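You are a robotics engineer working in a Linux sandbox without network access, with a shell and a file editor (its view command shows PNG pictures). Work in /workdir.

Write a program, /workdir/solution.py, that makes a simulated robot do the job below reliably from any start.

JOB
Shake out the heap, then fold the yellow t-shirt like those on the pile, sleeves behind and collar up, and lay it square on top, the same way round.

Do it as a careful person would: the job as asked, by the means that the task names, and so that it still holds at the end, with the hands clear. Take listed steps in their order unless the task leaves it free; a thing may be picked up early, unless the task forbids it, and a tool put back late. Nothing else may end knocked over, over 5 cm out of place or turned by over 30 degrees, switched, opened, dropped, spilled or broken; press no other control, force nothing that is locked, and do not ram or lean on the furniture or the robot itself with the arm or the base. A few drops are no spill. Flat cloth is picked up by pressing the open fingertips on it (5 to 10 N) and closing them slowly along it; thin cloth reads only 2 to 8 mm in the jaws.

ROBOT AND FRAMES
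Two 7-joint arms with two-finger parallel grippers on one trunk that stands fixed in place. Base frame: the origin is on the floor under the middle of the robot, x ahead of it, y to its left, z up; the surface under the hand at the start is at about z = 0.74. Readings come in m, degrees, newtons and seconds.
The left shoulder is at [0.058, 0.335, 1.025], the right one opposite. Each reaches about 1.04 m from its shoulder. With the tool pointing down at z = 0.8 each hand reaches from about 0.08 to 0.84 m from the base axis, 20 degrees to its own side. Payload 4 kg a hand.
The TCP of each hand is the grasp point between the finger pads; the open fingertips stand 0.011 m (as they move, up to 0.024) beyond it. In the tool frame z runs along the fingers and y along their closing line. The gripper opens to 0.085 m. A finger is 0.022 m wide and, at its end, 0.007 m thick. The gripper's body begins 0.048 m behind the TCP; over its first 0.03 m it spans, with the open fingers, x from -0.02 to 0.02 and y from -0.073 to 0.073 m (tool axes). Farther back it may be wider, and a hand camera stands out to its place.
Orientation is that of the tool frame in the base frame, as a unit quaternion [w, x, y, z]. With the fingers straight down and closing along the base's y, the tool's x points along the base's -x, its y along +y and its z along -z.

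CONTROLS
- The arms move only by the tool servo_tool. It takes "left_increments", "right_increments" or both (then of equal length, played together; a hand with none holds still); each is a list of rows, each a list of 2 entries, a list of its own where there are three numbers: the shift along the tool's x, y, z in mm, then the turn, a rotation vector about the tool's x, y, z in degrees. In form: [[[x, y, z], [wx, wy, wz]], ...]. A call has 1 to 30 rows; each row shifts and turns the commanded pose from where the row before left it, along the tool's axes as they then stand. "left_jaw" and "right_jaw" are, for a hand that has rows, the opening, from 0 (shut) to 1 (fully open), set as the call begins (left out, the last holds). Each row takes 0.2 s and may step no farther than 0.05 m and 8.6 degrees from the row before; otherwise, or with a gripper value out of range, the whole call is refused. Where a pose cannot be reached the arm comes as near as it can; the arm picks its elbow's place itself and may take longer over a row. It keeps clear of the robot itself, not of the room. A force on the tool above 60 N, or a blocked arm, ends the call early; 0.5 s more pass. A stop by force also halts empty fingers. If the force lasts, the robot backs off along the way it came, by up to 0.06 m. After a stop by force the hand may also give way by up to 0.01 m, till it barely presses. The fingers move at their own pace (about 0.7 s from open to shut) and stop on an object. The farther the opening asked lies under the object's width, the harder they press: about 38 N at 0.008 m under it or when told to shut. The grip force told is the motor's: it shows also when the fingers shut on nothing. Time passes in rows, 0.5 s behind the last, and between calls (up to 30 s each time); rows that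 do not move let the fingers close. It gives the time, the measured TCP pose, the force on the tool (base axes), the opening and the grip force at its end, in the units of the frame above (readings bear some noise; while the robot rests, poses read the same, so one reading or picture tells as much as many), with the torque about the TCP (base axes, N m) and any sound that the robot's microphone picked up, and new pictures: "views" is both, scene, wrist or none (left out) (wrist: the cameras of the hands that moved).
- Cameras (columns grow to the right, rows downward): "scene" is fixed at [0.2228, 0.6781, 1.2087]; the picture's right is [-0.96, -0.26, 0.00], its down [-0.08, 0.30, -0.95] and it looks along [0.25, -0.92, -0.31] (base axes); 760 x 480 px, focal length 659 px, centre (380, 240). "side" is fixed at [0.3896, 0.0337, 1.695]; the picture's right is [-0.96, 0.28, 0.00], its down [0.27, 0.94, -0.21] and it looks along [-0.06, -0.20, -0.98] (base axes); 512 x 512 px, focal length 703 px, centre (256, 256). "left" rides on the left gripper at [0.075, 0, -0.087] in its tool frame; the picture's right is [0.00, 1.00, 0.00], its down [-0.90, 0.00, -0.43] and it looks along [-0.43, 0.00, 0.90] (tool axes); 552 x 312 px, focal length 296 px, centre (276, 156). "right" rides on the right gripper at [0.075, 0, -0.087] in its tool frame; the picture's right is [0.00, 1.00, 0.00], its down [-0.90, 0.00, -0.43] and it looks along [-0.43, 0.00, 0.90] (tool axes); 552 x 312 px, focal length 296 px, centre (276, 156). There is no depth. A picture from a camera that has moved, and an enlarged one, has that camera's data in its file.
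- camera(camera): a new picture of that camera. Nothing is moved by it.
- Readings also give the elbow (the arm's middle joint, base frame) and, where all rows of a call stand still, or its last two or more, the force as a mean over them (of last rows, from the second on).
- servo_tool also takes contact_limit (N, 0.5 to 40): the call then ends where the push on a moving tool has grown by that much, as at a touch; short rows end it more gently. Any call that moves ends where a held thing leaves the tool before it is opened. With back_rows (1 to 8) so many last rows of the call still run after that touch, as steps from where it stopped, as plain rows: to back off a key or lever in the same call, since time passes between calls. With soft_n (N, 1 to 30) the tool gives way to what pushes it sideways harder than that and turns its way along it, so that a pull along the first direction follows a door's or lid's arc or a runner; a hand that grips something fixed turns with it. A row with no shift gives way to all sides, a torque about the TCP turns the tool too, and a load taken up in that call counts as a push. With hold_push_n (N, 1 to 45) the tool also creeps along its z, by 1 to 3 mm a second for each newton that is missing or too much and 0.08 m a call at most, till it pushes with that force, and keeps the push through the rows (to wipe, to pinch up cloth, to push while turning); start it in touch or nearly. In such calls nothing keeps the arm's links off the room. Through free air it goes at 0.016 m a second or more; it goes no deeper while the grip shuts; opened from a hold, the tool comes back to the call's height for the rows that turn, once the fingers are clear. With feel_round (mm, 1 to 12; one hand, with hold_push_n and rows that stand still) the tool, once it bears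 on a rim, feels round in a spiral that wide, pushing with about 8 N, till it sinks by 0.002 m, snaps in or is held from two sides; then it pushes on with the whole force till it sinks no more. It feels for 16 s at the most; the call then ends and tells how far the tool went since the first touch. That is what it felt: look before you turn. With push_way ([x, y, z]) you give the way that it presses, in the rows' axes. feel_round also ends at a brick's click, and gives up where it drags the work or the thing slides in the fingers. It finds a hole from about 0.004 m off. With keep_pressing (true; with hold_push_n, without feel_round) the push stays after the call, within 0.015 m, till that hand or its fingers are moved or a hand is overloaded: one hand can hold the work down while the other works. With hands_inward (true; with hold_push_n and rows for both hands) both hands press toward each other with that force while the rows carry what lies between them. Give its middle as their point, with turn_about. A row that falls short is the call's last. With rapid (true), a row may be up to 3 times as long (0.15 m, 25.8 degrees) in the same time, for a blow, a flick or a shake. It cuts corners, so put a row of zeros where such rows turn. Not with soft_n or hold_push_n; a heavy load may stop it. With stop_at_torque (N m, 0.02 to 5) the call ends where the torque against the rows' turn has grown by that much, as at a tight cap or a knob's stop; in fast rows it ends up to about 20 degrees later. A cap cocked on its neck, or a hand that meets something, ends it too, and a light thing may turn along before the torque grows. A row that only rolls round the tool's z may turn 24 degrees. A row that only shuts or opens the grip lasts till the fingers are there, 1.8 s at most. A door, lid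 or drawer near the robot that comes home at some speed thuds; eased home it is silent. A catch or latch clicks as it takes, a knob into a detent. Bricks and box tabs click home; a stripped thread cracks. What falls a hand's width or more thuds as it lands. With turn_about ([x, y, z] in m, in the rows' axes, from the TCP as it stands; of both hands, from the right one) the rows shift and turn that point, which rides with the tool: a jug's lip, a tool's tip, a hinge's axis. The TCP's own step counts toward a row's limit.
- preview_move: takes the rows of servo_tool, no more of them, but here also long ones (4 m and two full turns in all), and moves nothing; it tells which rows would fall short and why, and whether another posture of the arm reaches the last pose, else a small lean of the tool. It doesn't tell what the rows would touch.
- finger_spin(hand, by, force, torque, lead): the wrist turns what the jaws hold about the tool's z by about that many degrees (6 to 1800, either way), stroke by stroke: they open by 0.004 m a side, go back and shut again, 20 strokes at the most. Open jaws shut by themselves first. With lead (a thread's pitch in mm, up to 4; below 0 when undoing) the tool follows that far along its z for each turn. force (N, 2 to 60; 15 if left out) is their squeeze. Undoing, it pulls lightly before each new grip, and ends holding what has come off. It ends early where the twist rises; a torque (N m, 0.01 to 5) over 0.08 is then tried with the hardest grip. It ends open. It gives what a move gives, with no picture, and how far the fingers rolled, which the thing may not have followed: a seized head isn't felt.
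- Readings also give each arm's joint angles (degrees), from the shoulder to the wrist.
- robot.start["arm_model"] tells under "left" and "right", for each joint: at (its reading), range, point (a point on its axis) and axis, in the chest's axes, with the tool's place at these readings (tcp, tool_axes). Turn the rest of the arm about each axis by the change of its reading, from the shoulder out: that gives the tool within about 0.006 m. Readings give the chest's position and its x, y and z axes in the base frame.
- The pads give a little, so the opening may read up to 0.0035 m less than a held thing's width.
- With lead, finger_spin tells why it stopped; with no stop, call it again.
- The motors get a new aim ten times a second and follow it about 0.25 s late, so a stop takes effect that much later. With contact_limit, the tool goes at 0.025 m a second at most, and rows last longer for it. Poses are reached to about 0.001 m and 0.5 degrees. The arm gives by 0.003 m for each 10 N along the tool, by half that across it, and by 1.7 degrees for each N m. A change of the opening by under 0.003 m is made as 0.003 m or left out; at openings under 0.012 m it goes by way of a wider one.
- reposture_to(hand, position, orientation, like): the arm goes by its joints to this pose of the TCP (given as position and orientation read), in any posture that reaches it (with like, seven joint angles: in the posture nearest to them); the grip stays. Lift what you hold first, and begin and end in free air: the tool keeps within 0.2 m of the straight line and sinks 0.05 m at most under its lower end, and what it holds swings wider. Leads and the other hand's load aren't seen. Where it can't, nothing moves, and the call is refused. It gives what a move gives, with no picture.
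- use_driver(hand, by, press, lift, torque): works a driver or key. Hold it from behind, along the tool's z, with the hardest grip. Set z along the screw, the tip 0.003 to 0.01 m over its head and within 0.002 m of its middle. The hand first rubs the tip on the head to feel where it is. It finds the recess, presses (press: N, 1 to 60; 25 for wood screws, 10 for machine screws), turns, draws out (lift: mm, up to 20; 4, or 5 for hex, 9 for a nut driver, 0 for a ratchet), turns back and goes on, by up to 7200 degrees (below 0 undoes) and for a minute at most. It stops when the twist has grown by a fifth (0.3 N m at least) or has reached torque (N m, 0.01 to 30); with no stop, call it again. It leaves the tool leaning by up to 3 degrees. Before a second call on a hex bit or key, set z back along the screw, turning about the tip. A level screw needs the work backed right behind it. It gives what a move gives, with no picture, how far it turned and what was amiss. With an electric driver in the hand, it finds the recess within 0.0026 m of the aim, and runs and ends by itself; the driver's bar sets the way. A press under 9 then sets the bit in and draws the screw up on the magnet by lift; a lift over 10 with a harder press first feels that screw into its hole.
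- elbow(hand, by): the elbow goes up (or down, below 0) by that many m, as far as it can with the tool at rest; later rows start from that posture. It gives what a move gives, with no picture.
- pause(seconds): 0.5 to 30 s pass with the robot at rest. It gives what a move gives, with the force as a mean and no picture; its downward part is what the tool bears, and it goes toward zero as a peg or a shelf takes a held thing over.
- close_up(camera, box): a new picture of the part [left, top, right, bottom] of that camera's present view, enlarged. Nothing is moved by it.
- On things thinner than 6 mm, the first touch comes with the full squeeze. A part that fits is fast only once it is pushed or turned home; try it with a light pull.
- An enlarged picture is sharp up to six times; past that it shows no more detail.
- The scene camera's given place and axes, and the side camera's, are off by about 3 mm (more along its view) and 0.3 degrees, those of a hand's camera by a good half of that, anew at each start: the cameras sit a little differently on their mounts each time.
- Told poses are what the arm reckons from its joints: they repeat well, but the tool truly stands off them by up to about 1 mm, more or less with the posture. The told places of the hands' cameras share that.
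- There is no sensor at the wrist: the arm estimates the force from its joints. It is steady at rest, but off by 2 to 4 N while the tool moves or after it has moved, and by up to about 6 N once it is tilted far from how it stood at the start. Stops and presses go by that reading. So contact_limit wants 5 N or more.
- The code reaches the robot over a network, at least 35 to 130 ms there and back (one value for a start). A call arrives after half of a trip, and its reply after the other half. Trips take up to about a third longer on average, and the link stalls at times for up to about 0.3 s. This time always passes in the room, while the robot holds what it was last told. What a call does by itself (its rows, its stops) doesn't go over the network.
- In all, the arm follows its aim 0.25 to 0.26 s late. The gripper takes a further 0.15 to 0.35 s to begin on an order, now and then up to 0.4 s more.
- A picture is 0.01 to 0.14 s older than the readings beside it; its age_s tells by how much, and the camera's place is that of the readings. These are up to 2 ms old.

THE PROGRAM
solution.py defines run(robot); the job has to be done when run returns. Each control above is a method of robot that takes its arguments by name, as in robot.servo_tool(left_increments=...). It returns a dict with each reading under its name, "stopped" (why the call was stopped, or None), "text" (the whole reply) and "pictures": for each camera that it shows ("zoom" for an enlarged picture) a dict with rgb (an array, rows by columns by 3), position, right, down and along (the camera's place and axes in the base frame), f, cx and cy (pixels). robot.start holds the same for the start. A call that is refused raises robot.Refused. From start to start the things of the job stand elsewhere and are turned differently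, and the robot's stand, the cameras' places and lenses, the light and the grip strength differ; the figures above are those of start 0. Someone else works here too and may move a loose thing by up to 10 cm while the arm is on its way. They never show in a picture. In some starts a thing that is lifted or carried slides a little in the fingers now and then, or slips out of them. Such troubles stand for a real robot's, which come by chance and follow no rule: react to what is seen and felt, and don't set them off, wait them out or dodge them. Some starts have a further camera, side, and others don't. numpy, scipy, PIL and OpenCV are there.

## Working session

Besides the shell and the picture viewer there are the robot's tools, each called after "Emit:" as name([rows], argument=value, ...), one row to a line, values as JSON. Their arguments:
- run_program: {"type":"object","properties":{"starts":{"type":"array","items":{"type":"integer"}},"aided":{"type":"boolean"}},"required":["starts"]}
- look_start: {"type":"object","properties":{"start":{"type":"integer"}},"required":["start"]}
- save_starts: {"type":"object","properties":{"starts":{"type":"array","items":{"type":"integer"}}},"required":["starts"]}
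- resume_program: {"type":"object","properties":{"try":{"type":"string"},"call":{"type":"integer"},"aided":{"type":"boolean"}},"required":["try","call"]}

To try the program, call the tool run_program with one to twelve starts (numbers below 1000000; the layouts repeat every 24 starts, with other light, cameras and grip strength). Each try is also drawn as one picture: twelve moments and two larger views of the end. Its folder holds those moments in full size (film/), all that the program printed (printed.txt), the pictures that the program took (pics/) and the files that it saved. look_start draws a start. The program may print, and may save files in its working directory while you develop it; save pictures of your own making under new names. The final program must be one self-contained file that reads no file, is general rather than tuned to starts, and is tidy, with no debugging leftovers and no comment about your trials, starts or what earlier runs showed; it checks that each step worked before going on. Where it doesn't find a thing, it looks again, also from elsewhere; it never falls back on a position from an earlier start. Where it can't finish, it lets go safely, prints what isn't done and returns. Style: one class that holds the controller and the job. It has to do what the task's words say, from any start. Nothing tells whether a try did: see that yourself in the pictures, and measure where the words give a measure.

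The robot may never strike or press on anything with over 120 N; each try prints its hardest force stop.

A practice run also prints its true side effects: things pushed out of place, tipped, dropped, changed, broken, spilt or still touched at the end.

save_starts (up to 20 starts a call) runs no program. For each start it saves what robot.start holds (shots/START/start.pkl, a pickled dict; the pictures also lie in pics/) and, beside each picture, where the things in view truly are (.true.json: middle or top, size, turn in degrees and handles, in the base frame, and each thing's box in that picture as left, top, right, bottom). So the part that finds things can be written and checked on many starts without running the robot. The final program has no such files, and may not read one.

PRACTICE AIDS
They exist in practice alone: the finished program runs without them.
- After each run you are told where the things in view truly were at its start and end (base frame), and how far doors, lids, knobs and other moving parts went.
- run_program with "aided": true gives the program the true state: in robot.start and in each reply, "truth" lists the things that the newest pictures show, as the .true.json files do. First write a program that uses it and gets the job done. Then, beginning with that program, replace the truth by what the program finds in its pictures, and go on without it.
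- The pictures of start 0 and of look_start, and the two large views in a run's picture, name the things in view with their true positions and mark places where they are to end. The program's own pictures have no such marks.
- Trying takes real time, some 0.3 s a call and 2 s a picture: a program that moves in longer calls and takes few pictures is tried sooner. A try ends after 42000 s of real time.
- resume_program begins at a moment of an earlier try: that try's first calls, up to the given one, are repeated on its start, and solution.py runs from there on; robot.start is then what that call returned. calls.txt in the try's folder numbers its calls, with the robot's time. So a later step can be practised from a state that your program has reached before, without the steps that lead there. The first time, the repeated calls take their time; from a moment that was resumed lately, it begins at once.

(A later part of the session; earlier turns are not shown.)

```bash
cd /workdir; cat src/a_head.py src/b_motion.py src/y_final.py
```

```text
"""Shake out a heaped t-shirt, fold it like the ones on the pile and lay it on top."""
import contextlib
import itertools
from typing import NamedTuple

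import cv2
import numpy as np
from scipy import ndimage, optimize
from scipy.spatial.transform import Rotation

LEFT, RIGHT = HANDS = ("left", "right")
OTHER = {LEFT: RIGHT, RIGHT: LEFT}
SIDE = {LEFT: 1.0, RIGHT: -1.0}
SHOULDER = {hand: np.array([0.058, 0.335 * SIDE[hand], 1.025]) for hand in HANDS}
UPPER_ARM, FOREARM, HAND_LENGTH = 0.421, 0.314, 0.334
ELBOW_UP = [0, 3, -8, 57, 0, 100, -8]
FINGERS_DOWN = Rotation.from_quat([0, 1, 0, 0])
HAND_BALLS = np.array([     # x, y, z in the tool's axes and radius of balls that enclose the hand and its camera
    [0, 0, 0.005, 0.018], [0, 0.03, -0.03, 0.025], [0, -0.03, -0.03, 0.025], [0, 0.038, -0.07, 0.028], [0, -0.038, -0.07, 0.028],
    [0, 0, -0.11, 0.045], [0, 0, -0.16, 0.05], [0, 0, -0.21, 0.055], [0, 0, -0.26, 0.055], [0, 0, -0.31, 0.06],
    [0.075, 0.028, -0.1, 0.03], [0.075, -0.028, -0.1, 0.03]])

TABLE_Z = 0.74
TIP = 0.024                 # shut fingertips beyond the TCP
OPEN = 0.085
CELL = 0.002                # cell size of the maps seen from above
MAP = np.stack(np.meshgrid(np.arange(1.06, 0.12, -CELL), np.arange(1.0, -0.9, -CELL), indexing="ij"), -1)

FARTHEST = 0.965            # how far from its shoulder a hand still works on the table
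FARTHEST_ON_PILE = 0.995    # ... and on the pile
EMPTY = 0.0005              # shut fingers that read less than this hold nothing
THIN = 0.0013               # ... less than this, no more than an edge
ALL_LAYERS = 0.0055         # ... and less than this at the crease, not the folded sides
PUSH = 7.0                  # force of the fingertips on the cloth in a pinch
SPREAD_BITE = 0.03          # opening of the fingers for a pinch: to shake the shirt out,
SIDE_BITE = 0.026           # ... to fold a side,
HALF_BITE = 0.03            # ... to fold it in half
CREASE_BITE = 0.038         # ... and to carry it by its crease
CREASE_INSET = 0.018        # how far from its ends the crease is pinched
MOST_LEAN = 28              # a hand that leans farther shoves a side along instead of turning it over
HEM_ALLOWANCE = -0.004      # how far beyond the pile's edge a side is creased at the hem
ARMHOLE_ALLOWANCE = 0.005   # ... and at the armhole
MOST_EXCESS = 0.017         # what sticks out farther than this beyond the pile's edge is folded in once more
SLEEVE_GRIP = 0.022         # how far beyond the body a sleeve is pinched at the most
SIDE_STROKE = 0.012         # how far the opened fingers stroke a folded side flat
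SHOULDER_INSET = 0.006      # how far inside the edge of a shoulder the outer finger stands
MOST_DRAW = 0.12            # how far the shirt may be drawn along by its shoulders before it is folded in half
UPPER_SHARE = 0.53          # the share of the shirt's length that shows on top when it is folded
DRAG = 0.025                # how far the folded shirt is drawn along as it is laid on the pile
MOST_SPREADS = 7            # how often the shirt is shaken and spread in one attempt
ATTEMPTS = 6

SHIRT_WIDTH, SHIRT_LENGTH, SLEEVE_SPAN, COLLAR_WIDTH = 0.285, 0.385, 0.445, 0.09
ARMHOLE = 0.09              # from the collar's end of the shirt down to the middle of the armhole
KNIT_SKEW = 0.04            # the slope by which the knit hangs askew


class Setback(Exception):
    """A step did not come off; the shirt has to be looked at anew."""


class GiveUp(Exception):
    """The job cannot be finished."""


class Plan(NamedTuple):
    """By hand: where it pinches, where it takes the cloth, its turn from the line of the pair and its tilt in the pinch."""
    points: dict
    goals: dict
    twist: dict
    tilts: dict


def unit(v):
    v = np.asarray(v, float)
    return v / (np.linalg.norm(v) + 1e-12)


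def across(v):
    """The plane vector v turned a quarter turn to the left."""
    return np.array([-v[1], v[0]])


def distance(a, b):
    return float(np.linalg.norm(np.asarray(a) - b))


def heading(v):
    return float(np.degrees(np.arctan2(v[1], v[0])))


def bearing(points):
    """How far the line between the two hands' points is turned from lying crosswise before the robot."""
    return heading(-across(points[LEFT] - points[RIGHT])) if len(points) == 2 else 0.0


def reach(hand, point):
    return distance(point, SHOULDER[hand][:2])


def effort(points):
    """How awkward it is for the hands to work at their points: far out, cramped or one behind the other."""
    reaches = np.array([reach(hand, point) for hand, point in points.items()])
    strain = (reaches / 0.8) ** 6 + (0.28 / reaches) ** 4 + 100 * np.maximum(reaches + 0.02 - FARTHEST, 0)
    return float(strain.sum() + (bearing(points) / 80) ** 2)


def direction(degrees):
    return np.array([np.cos(np.radians(degrees)), np.sin(np.radians(degrees))])


def above(xy, height):
    """The place so high over a point of the table."""
    return np.array([xy[0], xy[1], TABLE_Z + height])


def disc(radius):
    size = 2 * int(round(radius / CELL)) + 1
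    return cv2.getStructuringElement(cv2.MORPH_ELLIPSE, (size, size))


def morph(mask, operation, radius):
    return cv2.morphologyEx(mask.astype(np.uint8), operation, disc(radius)) > 0


def blobs(mask, least_area):
    """The connected parts of a map mask, largest first."""
    count, labels, stats, _ = cv2.connectedComponentsWithStats(mask.astype(np.uint8))
    order = sorted(range(1, count), key=lambda i: -stats[i, cv2.CC_STAT_AREA])
    return [labels == i for i in order if stats[i, cv2.CC_STAT_AREA] * CELL ** 2 >= least_area]


def area(mask):
    return float(mask.sum()) * CELL ** 2


def cell_of(xy):
    """Row and column of plane points in the maps."""
    return (MAP[0, 0] - np.asarray(xy)) / CELL


def outline(mask):
    contours, _ = cv2.findContours(mask.astype(np.uint8), cv2.RETR_EXTERNAL, cv2.CHAIN_APPROX_NONE)
    cells = max(contours, key=len)[:, 0]
    return MAP[cells[:, 1], cells[:, 0]]


def sample(values, places):
    """A map's values at plane points."""
    return ndimage.map_coordinates(values, np.moveaxis(cell_of(places), -1, 0), order=1, mode="nearest")


def tip(mask, way, depth=0.035):
    """The middle of the part of a mask that reaches farthest along a direction."""
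    end = mask & (MAP @ way > (MAP[mask] @ way).max() - depth)
    return MAP[max(blobs(end, 0), key=lambda part: (MAP[part] @ way).max())].mean(0)


class Rectangle(NamedTuple):
    """A shirt's place on the table; up points to its collar."""
    middle: np.ndarray
    up: np.ndarray
    length: float
    width: float

    def local(self, points):
        return (points - self.middle) @ self.up, (points - self.middle) @ across(self.up)

    def point(self, along, aside):
        return self.middle + self.up * along + across(self.up) * aside

    def points(self, pairs):
        return self.point(pairs[:, :1], pairs[:, 1:])

    def corners(self):
        return self.points(np.array([(1, 1), (1, -1), (-1, -1), (-1, 1)]) * (self.length / 2, self.width / 2))

    def outside(self, points):
        """How far points lie beyond the edges."""
        along, aside = self.local(points)
        return np.maximum(abs(along) - self.length / 2, abs(aside) - self.width / 2)


def end_of(mask, frame, aside):
    """How far along a frame a mask reaches under the whole width of a finger that stands so far aside."""
    along, offset = frame.local(MAP[mask])
    return min(along[abs(offset - aside - shift) < 0.003].max() for shift in (-0.008, 0, 0.008))


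def side_grips(mask, frame, side):
    """The two points by which a side of a shirt that lies spread out is folded: on the sleeve and in the hem's corner."""
    along, aside = frame.local(MAP[mask])
    corner, _ = frame.local(tip(mask, unit(side * across(frame.up) - frame.up), 0.006))
    return [frame.point(at, side * min((side * aside[abs(along - at) < 0.008]).max() - SIDE_BITE / 2, frame.width / 2 + SLEEVE_GRIP))
            for at in (frame.length / 2 - ARMHOLE, corner + 0.012)]


def shoulder_grips(mask, frame, depth):
    """Two places so deep inside the shoulders of a shirt whose sides are folded, as (along, aside) in its frame."""
    along, aside = frame.local(MAP[mask])
    top, half, grips = frame.length / 2, frame.width / 2, []
    for side in (1, -1):
        edge = min((side * aside[abs(top - along - below) < 0.003]).max() for below in (0.045, 0.06))
        out = side * np.clip(edge - 0.018, half - 0.03, half - 0.016)
        grips.append((np.clip(end_of(mask, frame, out), top - 0.04, top - 0.018) - depth, out))
    return np.array(grips)


def fit_rectangle(mask, up):
    """The rectangle that the outline of a mask follows; up is roughly the way of its length."""
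    points, middle = outline(mask), MAP[mask].mean(0)
    for _ in range(4):
        along, aside = (points - middle) @ up, (points - middle) @ across(up)
        flanks = [(abs(along) < 0.32 * np.ptp(along)) & (aside * sign > 0) for sign in (1, -1)]
        ends = [(abs(aside) < 0.065) & (along * sign > 0.35 * np.ptp(along)) for sign in (1, -1)]
        if min(part.sum() for part in flanks + ends) < 3:
            raise Setback("the outline is no rectangle")
        slants = [np.polyfit(along[side], aside[side], 1)[0] for side in flanks]
        if np.ptp(along) < 0.3:
            slants.append(-np.polyfit(aside[ends[1]], along[ends[1]], 1)[0])
        left, right = np.median(aside[flanks[0]]), np.median(aside[flanks[1]])
        top, bottom = along[ends[0]].max(), np.percentile(along[ends[1]], 25)
        middle = middle + up * (top + bottom) / 2 + across(up) * (left + right) / 2
        up = unit(up + across(up) * np.mean(slants))
    return Rectangle(middle, up, top - bottom, left - right)


class Folder:
    """The controller of the two arms and the job that they do."""

    def __init__(self, robot):
        self.robot = robot
        self.reading = robot.start
        self.aim = {}
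        self.yaw = {hand: 180.0 * SIDE[hand] for hand in HANDS}
        self.holding = set()
        self.twist = {}
        self.chance = np.random.default_rng(0)
        self.near = self.far = self.left_end = self.right_end = self.on_table = None
        self.pile = self.pile_top = self.pile_print = self.work_y = self.flat_places = None
        self.take_measured_poses(HANDS)

    # ------------------------------------------------------------------ moving the arms

    def take_measured_poses(self, hands):
        for hand in hands:
            w, x, y, z = self.reading[hand + "_orientation"]
            self.aim[hand] = (np.array(self.reading[hand + "_position"]), Rotation.from_quat([x, y, z, w]))

    def tips(self, hand):
        """Where the shut fingertips are aimed."""
        position, rotation = self.aim[hand]
        return position + rotation.apply([0, 0, TIP])

    @staticmethod
    def attitude(hand, place, yaw, tilt=(0, 0)):
        """Fingers down, turned by yaw; their tips lean by the plane vector tilt (degrees), and out or in as far as reach needs."""
        offset = np.asarray(place) - SHOULDER[hand]
        outward, leans = unit(offset[:2]), np.radians(np.arange(-200, 400) * 0.2)
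        tilts = np.radians(tilt) + leans[:, None] * outward
        angles = np.linalg.norm(tilts, axis=1)
        wrists = offset - HAND_LENGTH * np.c_[tilts * np.sinc(angles / np.pi)[:, None], -np.cos(angles)]
        span = np.linalg.norm(wrists, axis=1)
        bend = np.arccos(np.clip((span ** 2 + FOREARM ** 2 - UPPER_ARM ** 2) / (2 * span * FOREARM), -1, 1))
        kink = np.arctan2(wrists[:, 2], wrists[:, :2] @ outward) - bend + np.pi / 2 - tilts @ outward
        strain = np.maximum(span - 0.715, 0) + np.maximum(0.27 - span, 0) + 0.1 * np.maximum(kink - np.radians(106), 0)
        x, y = tilts[np.argmin(strain + 1e-4 * abs(leans))]
        return Rotation.from_rotvec([y, -x, 0]) * Rotation.from_euler("z", yaw, degrees=True) * FINGERS_DOWN

    @staticmethod
    def clearance(poses):
        """The gap between the two arms with their hands at these TCP poses."""
        balls = []
        for hand, (position, rotation) in poses.items():
            wrist = position + rotation.apply([0, 0, TIP - HAND_LENGTH])
            line, span = unit(wrist - SHOULDER[hand]), distance(wrist, SHOULDER[hand])
            ahead = min((UPPER_ARM ** 2 - FOREARM ** 2 + span ** 2) / (2 * span), UPPER_ARM)
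            elbow = SHOULDER[hand] + line * ahead + unit([0, 0, 1] - line * line[2]) * np.sqrt(UPPER_ARM ** 2 - ahead ** 2)
            middles = np.r_[position + rotation.apply(HAND_BALLS[:, :3]), np.linspace(wrist, elbow, 6), np.linspace(elbow, SHOULDER[hand], 6)]
            balls.append((middles, np.r_[HAND_BALLS[:, 3], np.full(12, 0.06)]))
        (first, first_radii), (second, second_radii) = balls
        return float((np.linalg.norm(first[:, None] - second, axis=-1) - first_radii[:, None] - second_radii).min())

    def leeway(self, position, rotation):
        """The gap from the body of a hand at this TCP pose to the wall behind the table, and to the pile unless it works there."""
        middles, radii = position + rotation.apply(HAND_BALLS[1:, :3]), HAND_BALLS[1:, 3]
        gaps = self.far - middles[:, 0]
        if self.pile.outside((position + rotation.apply([0, 0, TIP]))[:2]) > 0.042:
            gaps = np.minimum(gaps, np.maximum(middles[:, 2] - self.pile_top, self.pile.outside(middles[:, :2])))
        return float((gaps - radii).min())

    def send(self, poses, jaws=None, **options):
        """Play one TCP pose a row for each hand. Returns whether all rows were run."""
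        count = len(next(iter(poses.values())))
        for first in range(0, count, 30):
            arguments = dict(options)
            for hand, sequence in poses.items():
                rows = []
                for position, rotation in sequence[first:first + 30]:
                    last_position, last_rotation = self.aim[hand]
                    back = last_rotation.inv()
                    rows.append([(1000 * back.apply(position - last_position)).tolist(),
                                 (back * rotation).as_rotvec(degrees=True).tolist()])
                    self.aim[hand] = (position, rotation)
                arguments[hand + "_increments"] = rows
                if jaws and hand in jaws:
                    arguments[hand + "_jaw"] = float(jaws[hand] / OPEN)
            self.reading = self.robot.servo_tool(**arguments)
            astray = max(distance(self.reading[hand + "_position"], self.aim[hand][0]) for hand in poses)
            fell_short = any("out of reach" in key for key in self.reading)
            if self.reading["stopped"] or fell_short or astray > 0.02 or "hold_push_n" in options:
                self.take_measured_poses(poses)
            if self.reading["stopped"] or astray > 0.02:
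                return False
        return True

    def stand(self, hands, rows, jaws=None, **options):
        return self.send({hand: [self.aim[hand]] * rows for hand in hands}, jaws, **options)

    def travel(self, routes, step=0.04, jaws=None, **options):
        """Move the fingertips together through their stations, each (place, yaw or None[, tilt])."""
        rapid = step > 0.045
        most_turn, most_shift = (np.radians(16.0), 0.145) if rapid else (np.radians(8.5), 0.049)
        poses, yaws = {hand: [self.aim[hand]] for hand in routes}, dict(self.yaw)
        for stations in zip(*routes.values()):
            legs = {}
            for hand, (place, yaw, *tilt) in zip(routes, stations):
                position, rotation = poses[hand][-1]
                start = position + rotation.apply([0, 0, TIP])
                yaw = yaws[hand] if yaw is None else yaw
                deviation = (rotation * self.attitude(hand, start, yaws[hand]).inv()).as_rotvec()
                legs[hand] = (start, np.asarray(place, float), yaws[hand], yaw, np.array(tilt[0] if tilt else (0, 0)), deviation)
                yaws[hand] = yaw
            count = max(1, *(int(np.ceil(distance(leg[0], leg[1]) / step - 1e-6)) for leg in legs.values()))
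            while True:
                rows = {hand: [self.pose_on_leg(hand, leg, (i + 1) / count) for i in range(count)] for hand, leg in legs.items()}
                pairs = [pair for hand in routes for pair in zip(poses[hand][-1:] + rows[hand], rows[hand])]
                if all((a[1].inv() * b[1]).magnitude() <= most_turn and distance(a[0], b[0]) <= most_shift for a, b in pairs):
                    break
                count += 1
                if count > 90:
                    raise Setback("a hand cannot be led that way")
            for hand in routes:
                poses[hand] += rows[hand]
        least = min(self.clearance(self.aim) - 0.002, 0.0)
        if any(self.clearance({**self.aim, **dict(zip(poses, row))}) < least for row in zip(*poses.values())):
            raise Setback("the arms would meet")
        self.yaw = yaws
        if rapid:
            options["rapid"] = True
        return self.send({hand: sequence[1:] for hand, sequence in poses.items()}, jaws, **options)

    def pose_on_leg(self, hand, leg, share):
        start, end, first_yaw, last_yaw, tilt, deviation = leg
        place = start + (end - start) * share
        rotation = self.attitude(hand, place, first_yaw + (last_yaw - first_yaw) * share, tilt * share)
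        rotation = Rotation.from_rotvec(deviation * (1 - share)) * rotation
        return place - rotation.apply([0, 0, TIP]), rotation

    def withdraw(self, shift=0.0):
        """Raise the empty hands high over the table, elbows up and wrists in the middle of their range."""
        for hand in HANDS:
            position, rotation = self.aim[hand]
            if position[2] < TABLE_Z + 0.15:
                self.send({hand: [(position + [0, 0, rise], rotation) for rise in (0.04, 0.08, 0.12)]}, {hand: OPEN})
        for hand in sorted(HANDS, key=lambda hand: -SIDE[hand] * self.aim[hand][0][1]):
            place = np.array([0.434, 0.28 * SIDE[hand] + shift, 1.31])
            if distance(self.tips(hand), place) < 0.005:
                continue
            self.yaw[hand] = 180.0 * SIDE[hand]
            rotation = self.attitude(hand, place, self.yaw[hand], (35, 0))
            x, y, z, w = rotation.as_quat()
            self.reading = self.robot.reposture_to(hand=hand, position=(place - rotation.apply([0, 0, TIP])).tolist(),
                                                   orientation=[w, x, y, z], like=ELBOW_UP)
            self.take_measured_poses([hand])

    def approach(self, routes, jaws):
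        """Move the empty hands quickly along their routes; if an arm is in the way, once more from high over the table."""
        for _ in range(2):
            with contextlib.suppress(Setback):
                if self.travel(routes, 0.1, jaws):
                    return
            self.withdraw()
        raise Setback("a hand does not get to its place")

    def raise_elbows(self):
        """Bring an elbow that has sagged toward the other arm back up over its own."""
        for hand in HANDS:
            position, rotation = self.aim[hand]
            wrist = position + rotation.apply([0, 0, TIP - HAND_LENGTH])
            outward = SIDE[hand] * across(unit((wrist - SHOULDER[hand])[:2]))
            if (self.reading[hand + "_elbow"] - SHOULDER[hand])[:2] @ outward < -0.07:
                with contextlib.suppress(self.robot.Refused):
                    self.reading = self.robot.elbow(hand=hand, by=0.1)

    @staticmethod
    def park_pose(hand, y):
        """Where a hand waits while the other works about this far to the side."""
        return np.array([0.36, SIDE[hand] * np.clip(0.5 + SIDE[hand] * y, 0.33, 0.75), 1.06]), 160.0 * SIDE[hand]

    # ------------------------------------------------------------------ handling cloth

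    def is_empty(self, hand):
        return self.reading[hand + "_width"] < EMPTY

    def check_hold(self):
        if any(self.is_empty(hand) for hand in self.holding):
            raise Setback("the cloth is not in the fingers")

    def stations(self, points, height, tilts=None, twist=None):
        """A station for each hand over its point. A pair turns with the line between its points and splays when close.

        With tilts, the fingertips stay level.
        """
        result = {}
        for hand, point in points.items():
            yaw, tilt = bearing(points) + (twist or self.twist)[hand], np.array(tilts[hand] if tilts else (0, 0), float)
            if len(points) == 2:
                inward = points[OTHER[hand]] - point
                axis = direction(yaw) if tilts else unit(inward)
                splay = np.clip((0.25 - np.linalg.norm(inward)) * 160, 0, 18) * np.clip(1.4 * unit(inward) @ axis, -1, 1)
                tilt += axis * np.sign(splay) * max(abs(splay) - max(np.sign(splay) * tilt @ axis, 0), 0)
            result[hand] = (above(point, height[hand] if isinstance(height, dict) else height), yaw, tilt)
        return result

    def lead(self, course, step=0.04):
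        """Move the hands through a course of (points, height[, tilts])."""
        stations = [self.stations(*moment) for moment in course]
        arrived = self.travel({hand: [each[hand] for each in stations] for hand in stations[0]}, step)
        self.check_hold()
        if not arrived:
            raise Setback("a move was cut short")

    @staticmethod
    def level_stance(hand, point, closing):
        """A closing direction near the given one, and a tilt, that reach a point with both fingertips level."""
        changes, leans = (grid.ravel() for grid in np.meshgrid(np.arange(-90, 91, 10), np.arange(-60, 61, 3), indexing="ij"))
        free = direction(heading(closing) + changes + 90)
        fingers = np.c_[(free * np.sin(np.radians(leans))).T, -np.cos(np.radians(leans))]
        span = np.linalg.norm(above(point, 0) - SHOULDER[hand] - HAND_LENGTH * fingers, axis=1)
        costs = np.where((span > 0.27) & (span < 0.713), abs(changes) + abs(leans) + leans ** 2 / 60, np.inf)
        best = np.argmin(costs)
        if np.isinf(costs[best]):
            raise Setback("the cloth is out of reach")
        return heading(closing) + changes[best], free[:, best] * leans[best]

    def plan_grips(self, points, closing, goals):
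        """Twists and tilts for a pinch that leave the wrists room to go on to the goals, and the arms room beside each other."""
        choices, tilts = {}, {}
        for hand, point in points.items():
            line, tilts[hand] = self.level_stance(hand, point, closing)

            def strain(twist):
                return max(abs(twist + bearing(at) - 178 * SIDE[hand] - heading(at[hand] - SHOULDER[hand][:2])) for at in (points, goals))

            twists = sorted((line - 90 - bearing(points) + 180 * k for k in range(-4, 5)), key=strain)
            if strain(twists[0]) > 160 or reach(hand, goals[hand]) > (FARTHEST_ON_PILE if self.pile.outside(goals[hand]) < 0 else FARTHEST):
                raise Setback("a hand cannot get from the cloth to its goal")
            choices[hand] = twists[:2 if strain(twists[1]) < 160 else 1]

        def poses(*moment):
            turns = {hand: (place, self.attitude(hand, place, *rest)) for hand, (place, *rest) in self.stations(*moment).items()}
            return {hand: (place - turn.apply([0, 0, TIP]), turn) for hand, (place, turn) in turns.items()}

        def gap(twist):
            moments = [poses(points, 0.0, tilts, twist), poses(points, 0.15, tilts, twist), poses(goals, 0.05, None, twist)]
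            gaps = [self.leeway(*pose) + 0.004 for moment in moments for pose in moment.values()]
            gaps += [self.clearance(moment) for moment in moments if len(moment) == 2]
            return min(gaps + [0.03])

        twist = max((dict(zip(choices, pair)) for pair in itertools.product(*choices.values())), key=gap)
        if gap(twist) < 0.006:
            raise Setback("the arms have no room")
        return twist, tilts

    def share_out(self, points, closing, goals):
        """Which hand takes which of one or two points to its goal, as a Plan; None if the arms cannot."""
        options = [(dict(zip(hands, points)), dict(zip(hands, goals))) for hands in itertools.permutations(HANDS, len(points))]
        for option in sorted(options, key=lambda option: sum(map(effort, option))):
            if max(abs(bearing(at)) for at in option) < 110:
                with contextlib.suppress(Setback):
                    return Plan(*option, *self.plan_grips(option[0], closing, option[1]))
        return None

    def nudge(self, shifts, jaws=None):
        """Shift the fingertips by one offset a row from where they are, turning the hands only as far as reach needs."""
        poses = {}
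        for hand, rows in shifts.items():
            start, rotation = self.tips(hand), self.aim[hand][1]
            fingers = rotation.apply([0, 0, 1])
            tilt = unit(fingers[:2]) * np.degrees(np.arccos(min(-fingers[2], 1)))
            relative = self.attitude(hand, start, 0, tilt).inv() * rotation
            turns = [self.attitude(hand, start + shift, 0, tilt) * relative for shift in rows]
            poses[hand] = [(start + shift - turn.apply([0, 0, TIP]), turn) for shift, turn in zip(rows, turns)]
        self.send(poses, jaws)

    def pinch(self, plan, bite, inside, height=0.004, least=THIN):
        """Press each hand's open fingertips on the cloth at its point and shut them.

        A hand that gets less than the least thickness tries again, wider and nearer to the point inside. Returns the points that are held.
        """
        points, _, self.twist, tilts = plan
        routes = {hand: [station] for hand, station in self.stations(points, height + 0.1, tilts).items()}
        for hand in set(HANDS) - set(points):
            routes[hand] = [self.park_pose(hand, points[OTHER[hand]][1])]
        self.approach(routes, dict.fromkeys(points, bite))
        if len(points) == 2:
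            self.raise_elbows()
        self.lead([(points, height + rise, tilts) for rise in (0.03, 0.01, 0.0)])
        points, empty = dict(points), list(points)
        for attempt in range(3):
            if attempt:
                steps = {hand: 0.011 * unit(inside - points[hand]) for hand in empty}
                points.update({hand: points[hand] + step for hand, step in steps.items()})
                self.nudge({hand: [np.r_[step * share, rise] for share, rise in ((0, 0.02), (0, 0.03), (1, 0.03), (1, 0.02), (1, 0.01), (1, 0.004))]
                            for hand, step in steps.items()}, dict.fromkeys(empty, bite + 0.01 * attempt))
            self.stand(empty, 3, hold_push_n=PUSH)
            self.stand(empty, 2, dict.fromkeys(empty, 0.0), hold_push_n=PUSH)
            empty = [hand for hand in empty if self.reading[hand + "_width"] < least]
            if not empty:
                break
        self.holding = set(points)
        self.check_hold()
        return points

    def let_go(self, stroke=(0, 0), opening=0.018):
        """Open the fingers, stroke the pinched bit flat along a plane vector and rise."""
        hands = sorted(self.holding)
        self.holding = set()
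        if hands:
            self.stand(hands, 2, dict.fromkeys(hands, opening))
            shifts = [np.r_[stroke, 0] / 2, *(np.r_[stroke, rise] for rise in (0, 0.02, 0.055, 0.09))]
            self.nudge(dict.fromkeys(hands, shifts))

    def put_down(self):
        """Lay whatever is still in the fingers on the free part of the table, let go and withdraw."""
        hands = [hand for hand in sorted(self.holding) if not self.is_empty(hand)]
        places = {hand: self.tips(hand) for hand in hands}
        if hands and max(place[2] for place in places.values()) > TABLE_Z + 0.04:
            shift = np.array([self.near + 0.22, self.work_y]) - np.mean(list(places.values()), axis=0)[:2]
            with contextlib.suppress(Setback):
                for hand in set(HANDS).difference(hands):
                    self.travel({hand: [(self.tips(hand) + [0, 0, 0.08], None), self.park_pose(hand, self.work_y)]}, 0.1, {hand: OPEN})
            with contextlib.suppress(Setback):
                self.travel({hand: [(np.r_[place[:2], max(place[2], TABLE_Z + 0.45)], None), (above(place[:2] + shift + [0.08, 0], 0.45), None),
                                    (above(place[:2] + shift - [0.08, 0], 0.03), None)] for hand, place in places.items()})
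        self.let_go(opening=0.04)
        self.withdraw()

    def shake(self, depth=0.11, times=2):
        strokes = {hand: [(self.aim[hand][0] - [0, 0, depth], self.aim[hand][1]), self.aim[hand]] * times
                   for hand in sorted(self.holding)}
        self.send(strokes, rapid=True)
        self.check_hold()

    def stretch(self, most, slack=0.012):
        """Draw the two hands apart until the cloth between them is taut. Returns the span to hold it with."""
        left, right = self.tips(LEFT), self.tips(RIGHT)
        way = unit(left - right) * max(most - distance(left, right), 0.004) / 2
        taut = not self.travel({LEFT: [(left + way, None)], RIGHT: [(right - way, None)]}, 0.005, contact_limit=5.0)
        self.check_hold()
        return distance(self.tips(LEFT), self.tips(RIGHT)) - slack * taut


def run(robot):
    folder = Folder(robot)
    try:
        folder.work()
    except (GiveUp, robot.Refused) as reason:
        with contextlib.suppress(robot.Refused):
            folder.put_down()
        print("Not done:", reason)
```

```bash
cd /workdir; cat src/c_vision.py
```

```text
    # ------------------------------------------------------------------ seeing

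    @staticmethod
    def from_above(picture, z):
        """A hand camera's picture as a map of the plane at height z, and where that map is valid."""
        offset = np.dstack([MAP, np.full(MAP.shape[:2], z)]) - picture["position"]
        depth = np.maximum(offset @ picture["along"], 1e-3)
        u, v = offset @ picture["right"] / depth, offset @ picture["down"] / depth
        column, row = picture["cx"] + picture["f"] * u - 0.5, picture["cy"] + picture["f"] * v - 0.5
        rows, columns = picture["rgb"].shape[:2]
        seen = (column >= 0) & (column <= columns - 1) & (row >= 0) & (row <= rows - 1)
        seen &= ~((v > 0.135) & (abs(u) > 0.32) & (abs(u) < 0.48 + 1.45 * (v - 0.135)))
        pixels_per_cell = CELL * picture["f"] / (picture["position"][2] - z)
        smooth = cv2.GaussianBlur(picture["rgb"], (0, 0), 0.35 * pixels_per_cell)
        return cv2.remap(smooth, column.astype(np.float32), row.astype(np.float32), cv2.INTER_LINEAR), seen

    def classify(self, picture, z=TABLE_Z + 0.004):
        """Maps of the wood, the yellow cloth and the blue and white of the print."""
        image, seen = self.from_above(picture, z)
        log = np.log(cv2.GaussianBlur(image.astype(np.float32), (0, 0), 0.6) + 2)
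        warm, yellowness, light = log[..., 0] - log[..., 1], log[..., 1] - log[..., 2], log[..., 1]
        cloth = seen & (yellowness > 0.6) & (light > np.log(30))
        if area(cloth) < 0.002:
            raise Setback("no cloth in view")
        around = seen & morph(cloth, cv2.MORPH_DILATE, 0.08) & ~morph(cloth, cv2.MORPH_DILATE, 0.02) & (yellowness > 0.08)
        if area(around) < 0.002:
            raise Setback("no table in view")
        wood_warm, wood_yellowness, wood_light = (np.median(channel[around]) for channel in (warm, yellowness, light))
        warm, yellowness, light = warm - wood_warm, yellowness - wood_yellowness, light - wood_light
        maps = {
            "yellow": (yellowness > 0.55 * np.median(yellowness[cloth])) & (light > -1.3),
            "blue": (warm < -0.3) & (yellowness < 0),
            "white": (light > 0.42) & (warm < -0.04) & (yellowness < 0.2),
            "wood": (abs(warm) < 0.085) & (yellowness > -0.12) & (yellowness < 0.25),
        }
        return {"seen": seen, "image": image, "light": light, **{name: mask & seen for name, mask in maps.items()}}

    def picture_from(self, hand, station):
        """A picture by one hand's camera, with the other hand out of the way."""
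        self.approach({hand: [station], OTHER[hand]: [self.park_pose(OTHER[hand], station[0][1])]}, dict.fromkeys(HANDS, OPEN))
        self.stand([hand], 1, views="wrist")
        return self.reading["pictures"][hand]

    def enlarge(self, hand, picture, points, z):
        """A close-up of the part of a picture in which these points of the plane at height z lie."""
        offset = np.c_[points, np.full(len(points), z)] - picture["position"]
        pixels = picture["f"] * np.c_[offset @ picture["right"], offset @ picture["down"]] / (offset @ picture["along"])[:, None]
        pixels += [picture["cx"], picture["cy"]]
        full = np.array(picture["rgb"].shape[1::-1])
        size = full * np.clip(((np.ptp(pixels, axis=0) + 16) / full).max(), 0.3, 1)
        corner = np.clip((pixels.min(0) + pixels.max(0) - size) / 2, 0, full - size)
        box = [int(value) for value in (*corner, *(corner + size))]
        return self.robot.close_up(camera=hand, box=box)["pictures"]["zoom"]

    def survey(self):
        """Find the table and the pile, and choose the places for shaking out and folding."""
        for shift in (0.0, -0.15, 0.15):
            self.withdraw(shift)
            self.stand(HANDS, 1, dict.fromkeys(HANDS, OPEN), views="wrist")
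            pictures = [self.reading["pictures"][hand] for hand in HANDS]
            with contextlib.suppress(Setback):
                self.find_table([self.classify(picture) for picture in pictures])
                self.find_pile(pictures)
                self.choose_places()
                return
        raise GiveUp("the table with the pile of folded shirts is not to be seen")

    def find_table(self, views):
        x, y = MAP[..., 0], MAP[..., 1]
        seen = views[0]["seen"] | views[1]["seen"]
        yellow = views[0]["yellow"] | views[1]["yellow"]
        top = views[0]["wood"] | views[1]["wood"] | yellow
        known = seen & (top | ~morph(yellow, cv2.MORPH_DILATE, 0.06))
        row, column = np.median(np.argwhere(morph(yellow, cv2.MORPH_OPEN, 0.01)), axis=0).astype(int)

        def extent(window, axis, middle):
            share = (top & window).sum(axis) / np.maximum((known & window).sum(axis), 1)
            gaps = np.flatnonzero(ndimage.median_filter(share, 5) < 0.5)
            return gaps[gaps < middle].max(initial=0), gaps[gaps > middle].min(initial=len(share) - 1)

        self.far, self.near = x[extent(abs(y - y[row, column]) < 0.4, 1, row), 0]
        self.left_end, self.right_end = y[0, extent((x > self.near + 0.02) & (x < self.near + 0.28), 0, column)]
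        self.on_table = (x > self.near) & (x < self.far) & (y > self.right_end) & (y < self.left_end)

    def find_sun(self, pictures, z):
        """The round white spot of the print on the pile, as a point of the plane at height z."""
        best, best_score = None, 0.15
        for view in (self.classify(picture, z) for picture in pictures):
            board = ~view["wood"] & ~view["yellow"] & ~view["white"] & view["seen"] & (view["light"] < 0.1)
            for spot in blobs(morph(view["white"] & (view["light"] > 0.62) & self.on_table, cv2.MORPH_OPEN, 0.008), 0.0008):
                middle = MAP[spot].mean(0)
                around = np.linalg.norm(MAP - middle, axis=-1)
                radius = np.sqrt(area(spot) / np.pi)
                roundness = spot[around < radius].mean()
                cloth = (view["yellow"] | view["blue"])[(around > radius + 0.008) & (around < radius + 0.036)].mean()
                score = roundness ** 4 * cloth ** 2 * min(4 * board[(around > 0.1) & (around < 0.14)].mean(), 1)
                if score > best_score:
                    best, best_score = middle, score
        if best is None:
            raise Setback("no print shows on the pile")
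        return best

    def find_print(self, picture, z):
        """The print on top of the pile: its sun, the way from the waves up to the sun, and the waves' area."""
        sun = self.find_sun([picture], z)
        view = self.classify(picture, z)
        waves = morph(view["blue"], cv2.MORPH_OPEN, 0.008) & (np.linalg.norm(MAP - sun, axis=-1) < 0.058)
        if area(waves) < 0.0005:
            raise Setback("no print shows on the pile")
        return sun, unit(sun - MAP[waves].mean(0)), area(waves)

    def picture_over(self, point, hand=None):
        """A picture straight down on a point."""
        hand = hand or (LEFT if point[1] > 0.1 else RIGHT)
        return self.picture_from(hand, (np.array([point[0] - 0.04, point[1], 1.15]), 180.0 * SIDE[hand], (22, 0)))

    def find_pile(self, overviews):
        """Find the pile in pictures of the whole table, and its height from two nearer ones."""
        z = TABLE_Z + 0.04
        rough = self.find_sun(overviews, z)
        hand = LEFT if rough[1] > 0.1 else RIGHT
        aside = np.array([0, 0.16 if rough[1] < SHOULDER[hand][1] else -0.16])
        pictures = [self.picture_over(point, hand) for point in (rough + aside, rough)]
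        suns = [self.find_sun([picture], z) for picture in pictures]
        slopes = [(sun - picture["position"][:2]) / (z - picture["position"][2]) for sun, picture in zip(suns, pictures)]
        parallax = slopes[0] - slopes[1]
        self.pile_top = z + (suns[1] - suns[0]) @ parallax / (parallax @ parallax)
        self.measure_pile(pictures[1])

    def measure_pile(self, picture):
        """The pile's place, turn and size, from the outlines of its shirts and of the board under them."""
        self.pile_print = sun, up, _ = self.find_print(picture, self.pile_top)
        view = self.classify(picture, TABLE_Z + 0.008)
        raised = ~view["wood"] & view["seen"] & self.on_table & (np.linalg.norm(MAP - sun - 0.03 * up, axis=-1) < 0.19)
        raised = morph(ndimage.binary_fill_holes(morph(raised, cv2.MORPH_OPEN, 0.002)), cv2.MORPH_OPEN, 0.006)
        parts = blobs(raised & (abs((MAP - sun) @ across(up)) < 0.13), 0.02)
        if not parts:
            raise Setback("the pile has no clear outline")
        board = fit_rectangle(parts[0], up)
        shirts = morph(self.classify(picture, self.pile_top - 0.012)["yellow"], cv2.MORPH_OPEN, 0.004) & (board.outside(MAP) < 0)
        along, aside = board.local(MAP[shirts])
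        middle = board.point((along.max() + along.min()) / 2, (aside.max() + aside.min()) / 2)
        if distance(middle, board.middle) > 0.02:
            raise Setback("the pile has no clear outline")
        self.pile = Rectangle((middle + board.middle) / 2, board.up, np.ptp(along) + CELL, np.ptp(aside) + CELL)

    def look_at_pile(self):
        """Measure the pile anew, from straight above if it has been moved."""
        for _ in range(3):
            before = self.pile.middle
            self.measure_pile(self.picture_over(before))
            if distance(self.pile.middle, before) < 0.04:
                return

    def look(self):
        """See the shirt from above, first in the whole table and then enlarged."""
        for y in (self.work_y, self.left_end - 0.25, self.right_end + 0.25):
            hand = LEFT if y > 0 else RIGHT
            place = np.array([max(self.near + 0.075, 0.32), np.clip(y, SHOULDER[hand][1] - 0.22, SHOULDER[hand][1] + 0.22), 1.32])
            with contextlib.suppress(Setback):
                picture = self.picture_from(hand, (place, 180.0 * SIDE[hand], (30, 0)))
                whole = self.find_shirt(picture)
                return self.find_shirt(self.enlarge(hand, picture, outline(whole["shirt"]), TABLE_Z))
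        raise Setback("the shirt is not to be seen on the table")

    def find_shirt(self, picture):
        view = self.classify(picture)
        camera = picture["position"]
        shift = (self.pile.middle - camera[:2]) * (self.pile_top - TABLE_Z) / (camera[2] - self.pile_top)
        pile = (self.pile.outside(MAP) < 0.02) | (self.pile.outside(MAP - shift) < 0.012)
        room = morph(self.on_table, cv2.MORPH_DILATE, 0.02) & ~pile
        yellow = morph(view["yellow"] & room, cv2.MORPH_OPEN, 0.002)
        inner = morph(self.on_table, cv2.MORPH_ERODE, 0.006) & ~morph(pile, cv2.MORPH_DILATE, 0.016)
        printed = view["blue"] & morph(yellow, cv2.MORPH_DILATE, 0.04) | view["white"] & morph(yellow, cv2.MORPH_CLOSE, 0.07)
        printed = morph(printed & inner, cv2.MORPH_OPEN, 0.004)
        parts = blobs(ndimage.binary_fill_holes(morph(yellow | printed, cv2.MORPH_CLOSE, 0.004)), 0.012)
        if not parts:
            raise Setback("the shirt is not in view")
        return {**view, "shirt": parts[0], "blue": view["blue"] & parts[0], "white": view["white"] & parts[0]}

    def find_hem(self, view):
        """The shirt as a rectangle from its hem up, if a straight edge between two square corners shows; of several, the stitched one."""
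        rim, cloth = outline(view["shirt"]), MAP[view["shirt"]]
        best, best_seam = None, -np.inf
        for up in map(direction, np.arange(0, 360, 3)):
            depth, aside = rim @ up - (rim @ up).min(), rim @ across(up)
            bands = [cloth[abs(cloth @ up - (rim @ up).min() - at) < CELL] @ across(up) for at in (0.04, 0.06, 0.08, 0.1)]
            if not all(len(band) and abs(np.ptp(band) - SHIRT_WIDTH) < 0.025 for band in bands):
                continue
            lefts, rights = np.array([(band.max(), band.min()) for band in bands]).T
            left, right = np.median(lefts), np.median(rights)
            edge = (aside < left - 0.03) & (aside > right + 0.03) & (depth < 0.1)
            if max(np.ptp(lefts), np.ptp(rights)) > 0.015 or edge.sum() * CELL < 0.55 * SHIRT_WIDTH or depth[edge].max() > 0.03:
                continue
            if abs(depth[edge] - np.polyval(np.polyfit(aside[edge], depth[edge], 2), aside[edge])).max() > 0.007:
                continue
            up = unit(up - across(up) * np.polyfit(aside[edge], depth[edge], 1)[0])
            seam = self.seam_depth(view, rim[edge], up)
            if seam > best_seam:
                band = cloth[abs(cloth @ up - np.median(rim[edge] @ up) - 0.06) < 0.02] @ across(up)
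                start = up * np.median(rim[edge] @ up) + across(up) * band.mean()
                length = ((rim - start) @ up).max()
                best, best_seam = Rectangle(start + up * length / 2, up, length, left - right), seam
        return best

    @staticmethod
    def find_collar(view, shirt):
        """The two tips of the collar on a shirt that lies spread out."""
        rim = outline(view["shirt"])
        along, aside = shirt.local(rim)
        return np.array([rim[np.argmax(along - (abs(side * aside - 0.055) > 0.04))] for side in (1, -1)])

    @staticmethod
    def seam_depth(view, edge, inward):
        """How much darker than its surroundings a line of stitches along an edge is."""
        places = edge[:, None] + np.arange(0.004, 0.031, 0.001)[:, None] * inward
        profile = np.median(sample(view["light"], places), axis=0)
        return float((np.minimum(profile[:-8], profile[8:]) - profile[4:-4]).max())

    @staticmethod
    def is_smooth(view, packet):
        """Whether the chest of a folded shirt is free of the shadows that wrinkles or a flopped collar cast."""
        along, aside = packet.local(MAP)
        chest = morph(view["yellow"], cv2.MORPH_ERODE, 0.006) & (along > 0.01) & (along < packet.length / 2) & (abs(aside) < 0.06)
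        return (cv2.morphologyEx(view["light"], cv2.MORPH_BLACKHAT, disc(0.012))[chest] > 0.25).mean() < 0.06

    @staticmethod
    def find_corners(shirt):
        """The jutting corners of the outline, each as (point, outward direction, sharpness)."""
        rim = ndimage.gaussian_filter1d(outline(shirt), 1.0, axis=0, mode="wrap")
        before, after = (np.roll(rim, shift, axis=0) - rim for shift in (11, -11))
        outward = -(before + after) / 2
        height = np.linalg.norm(outward, axis=1)
        filled = sample(ndimage.uniform_filter(shirt.astype(float), 17), rim)
        sharpness = height * (filled < 0.45)
        peaks = (sharpness == ndimage.maximum_filter1d(sharpness, 21, mode="wrap")) & (sharpness > 0.008)
        return [(rim[i], unit(outward[i]), sharpness[i]) for i in np.flatnonzero(peaks)]

    @staticmethod
    def follow(frame, before, after, kept):
        """Where a frame on the shirt has gone, judged by the part of its old outline that was left alone."""
        gap = (ndimage.distance_transform_edt(~after) - ndimage.distance_transform_edt(after) + 1) * CELL
        rim = outline(before)
        along, aside = frame.local(rim[kept(*frame.local(rim))])

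        def moved(change):
            return frame._replace(middle=frame.middle + change[:2], up=direction(heading(frame.up) + 300 * change[2]))

        def misfit(change):
            return np.r_[sample(gap, moved(change).point(along[:, None], aside[:, None])), change]

        def slopes(change):
            return np.array([misfit(change + step) - misfit(change - step) for step in 0.001 * np.eye(3)]).T / 0.002

        fit = optimize.least_squares(misfit, np.zeros(3), slopes, loss="soft_l1", f_scale=0.002, x_scale=0.01)
        if np.median(abs(fit.fun)) > 0.005:
            raise Setback("the shirt has lost its shape")
        return moved(fit.x)
```

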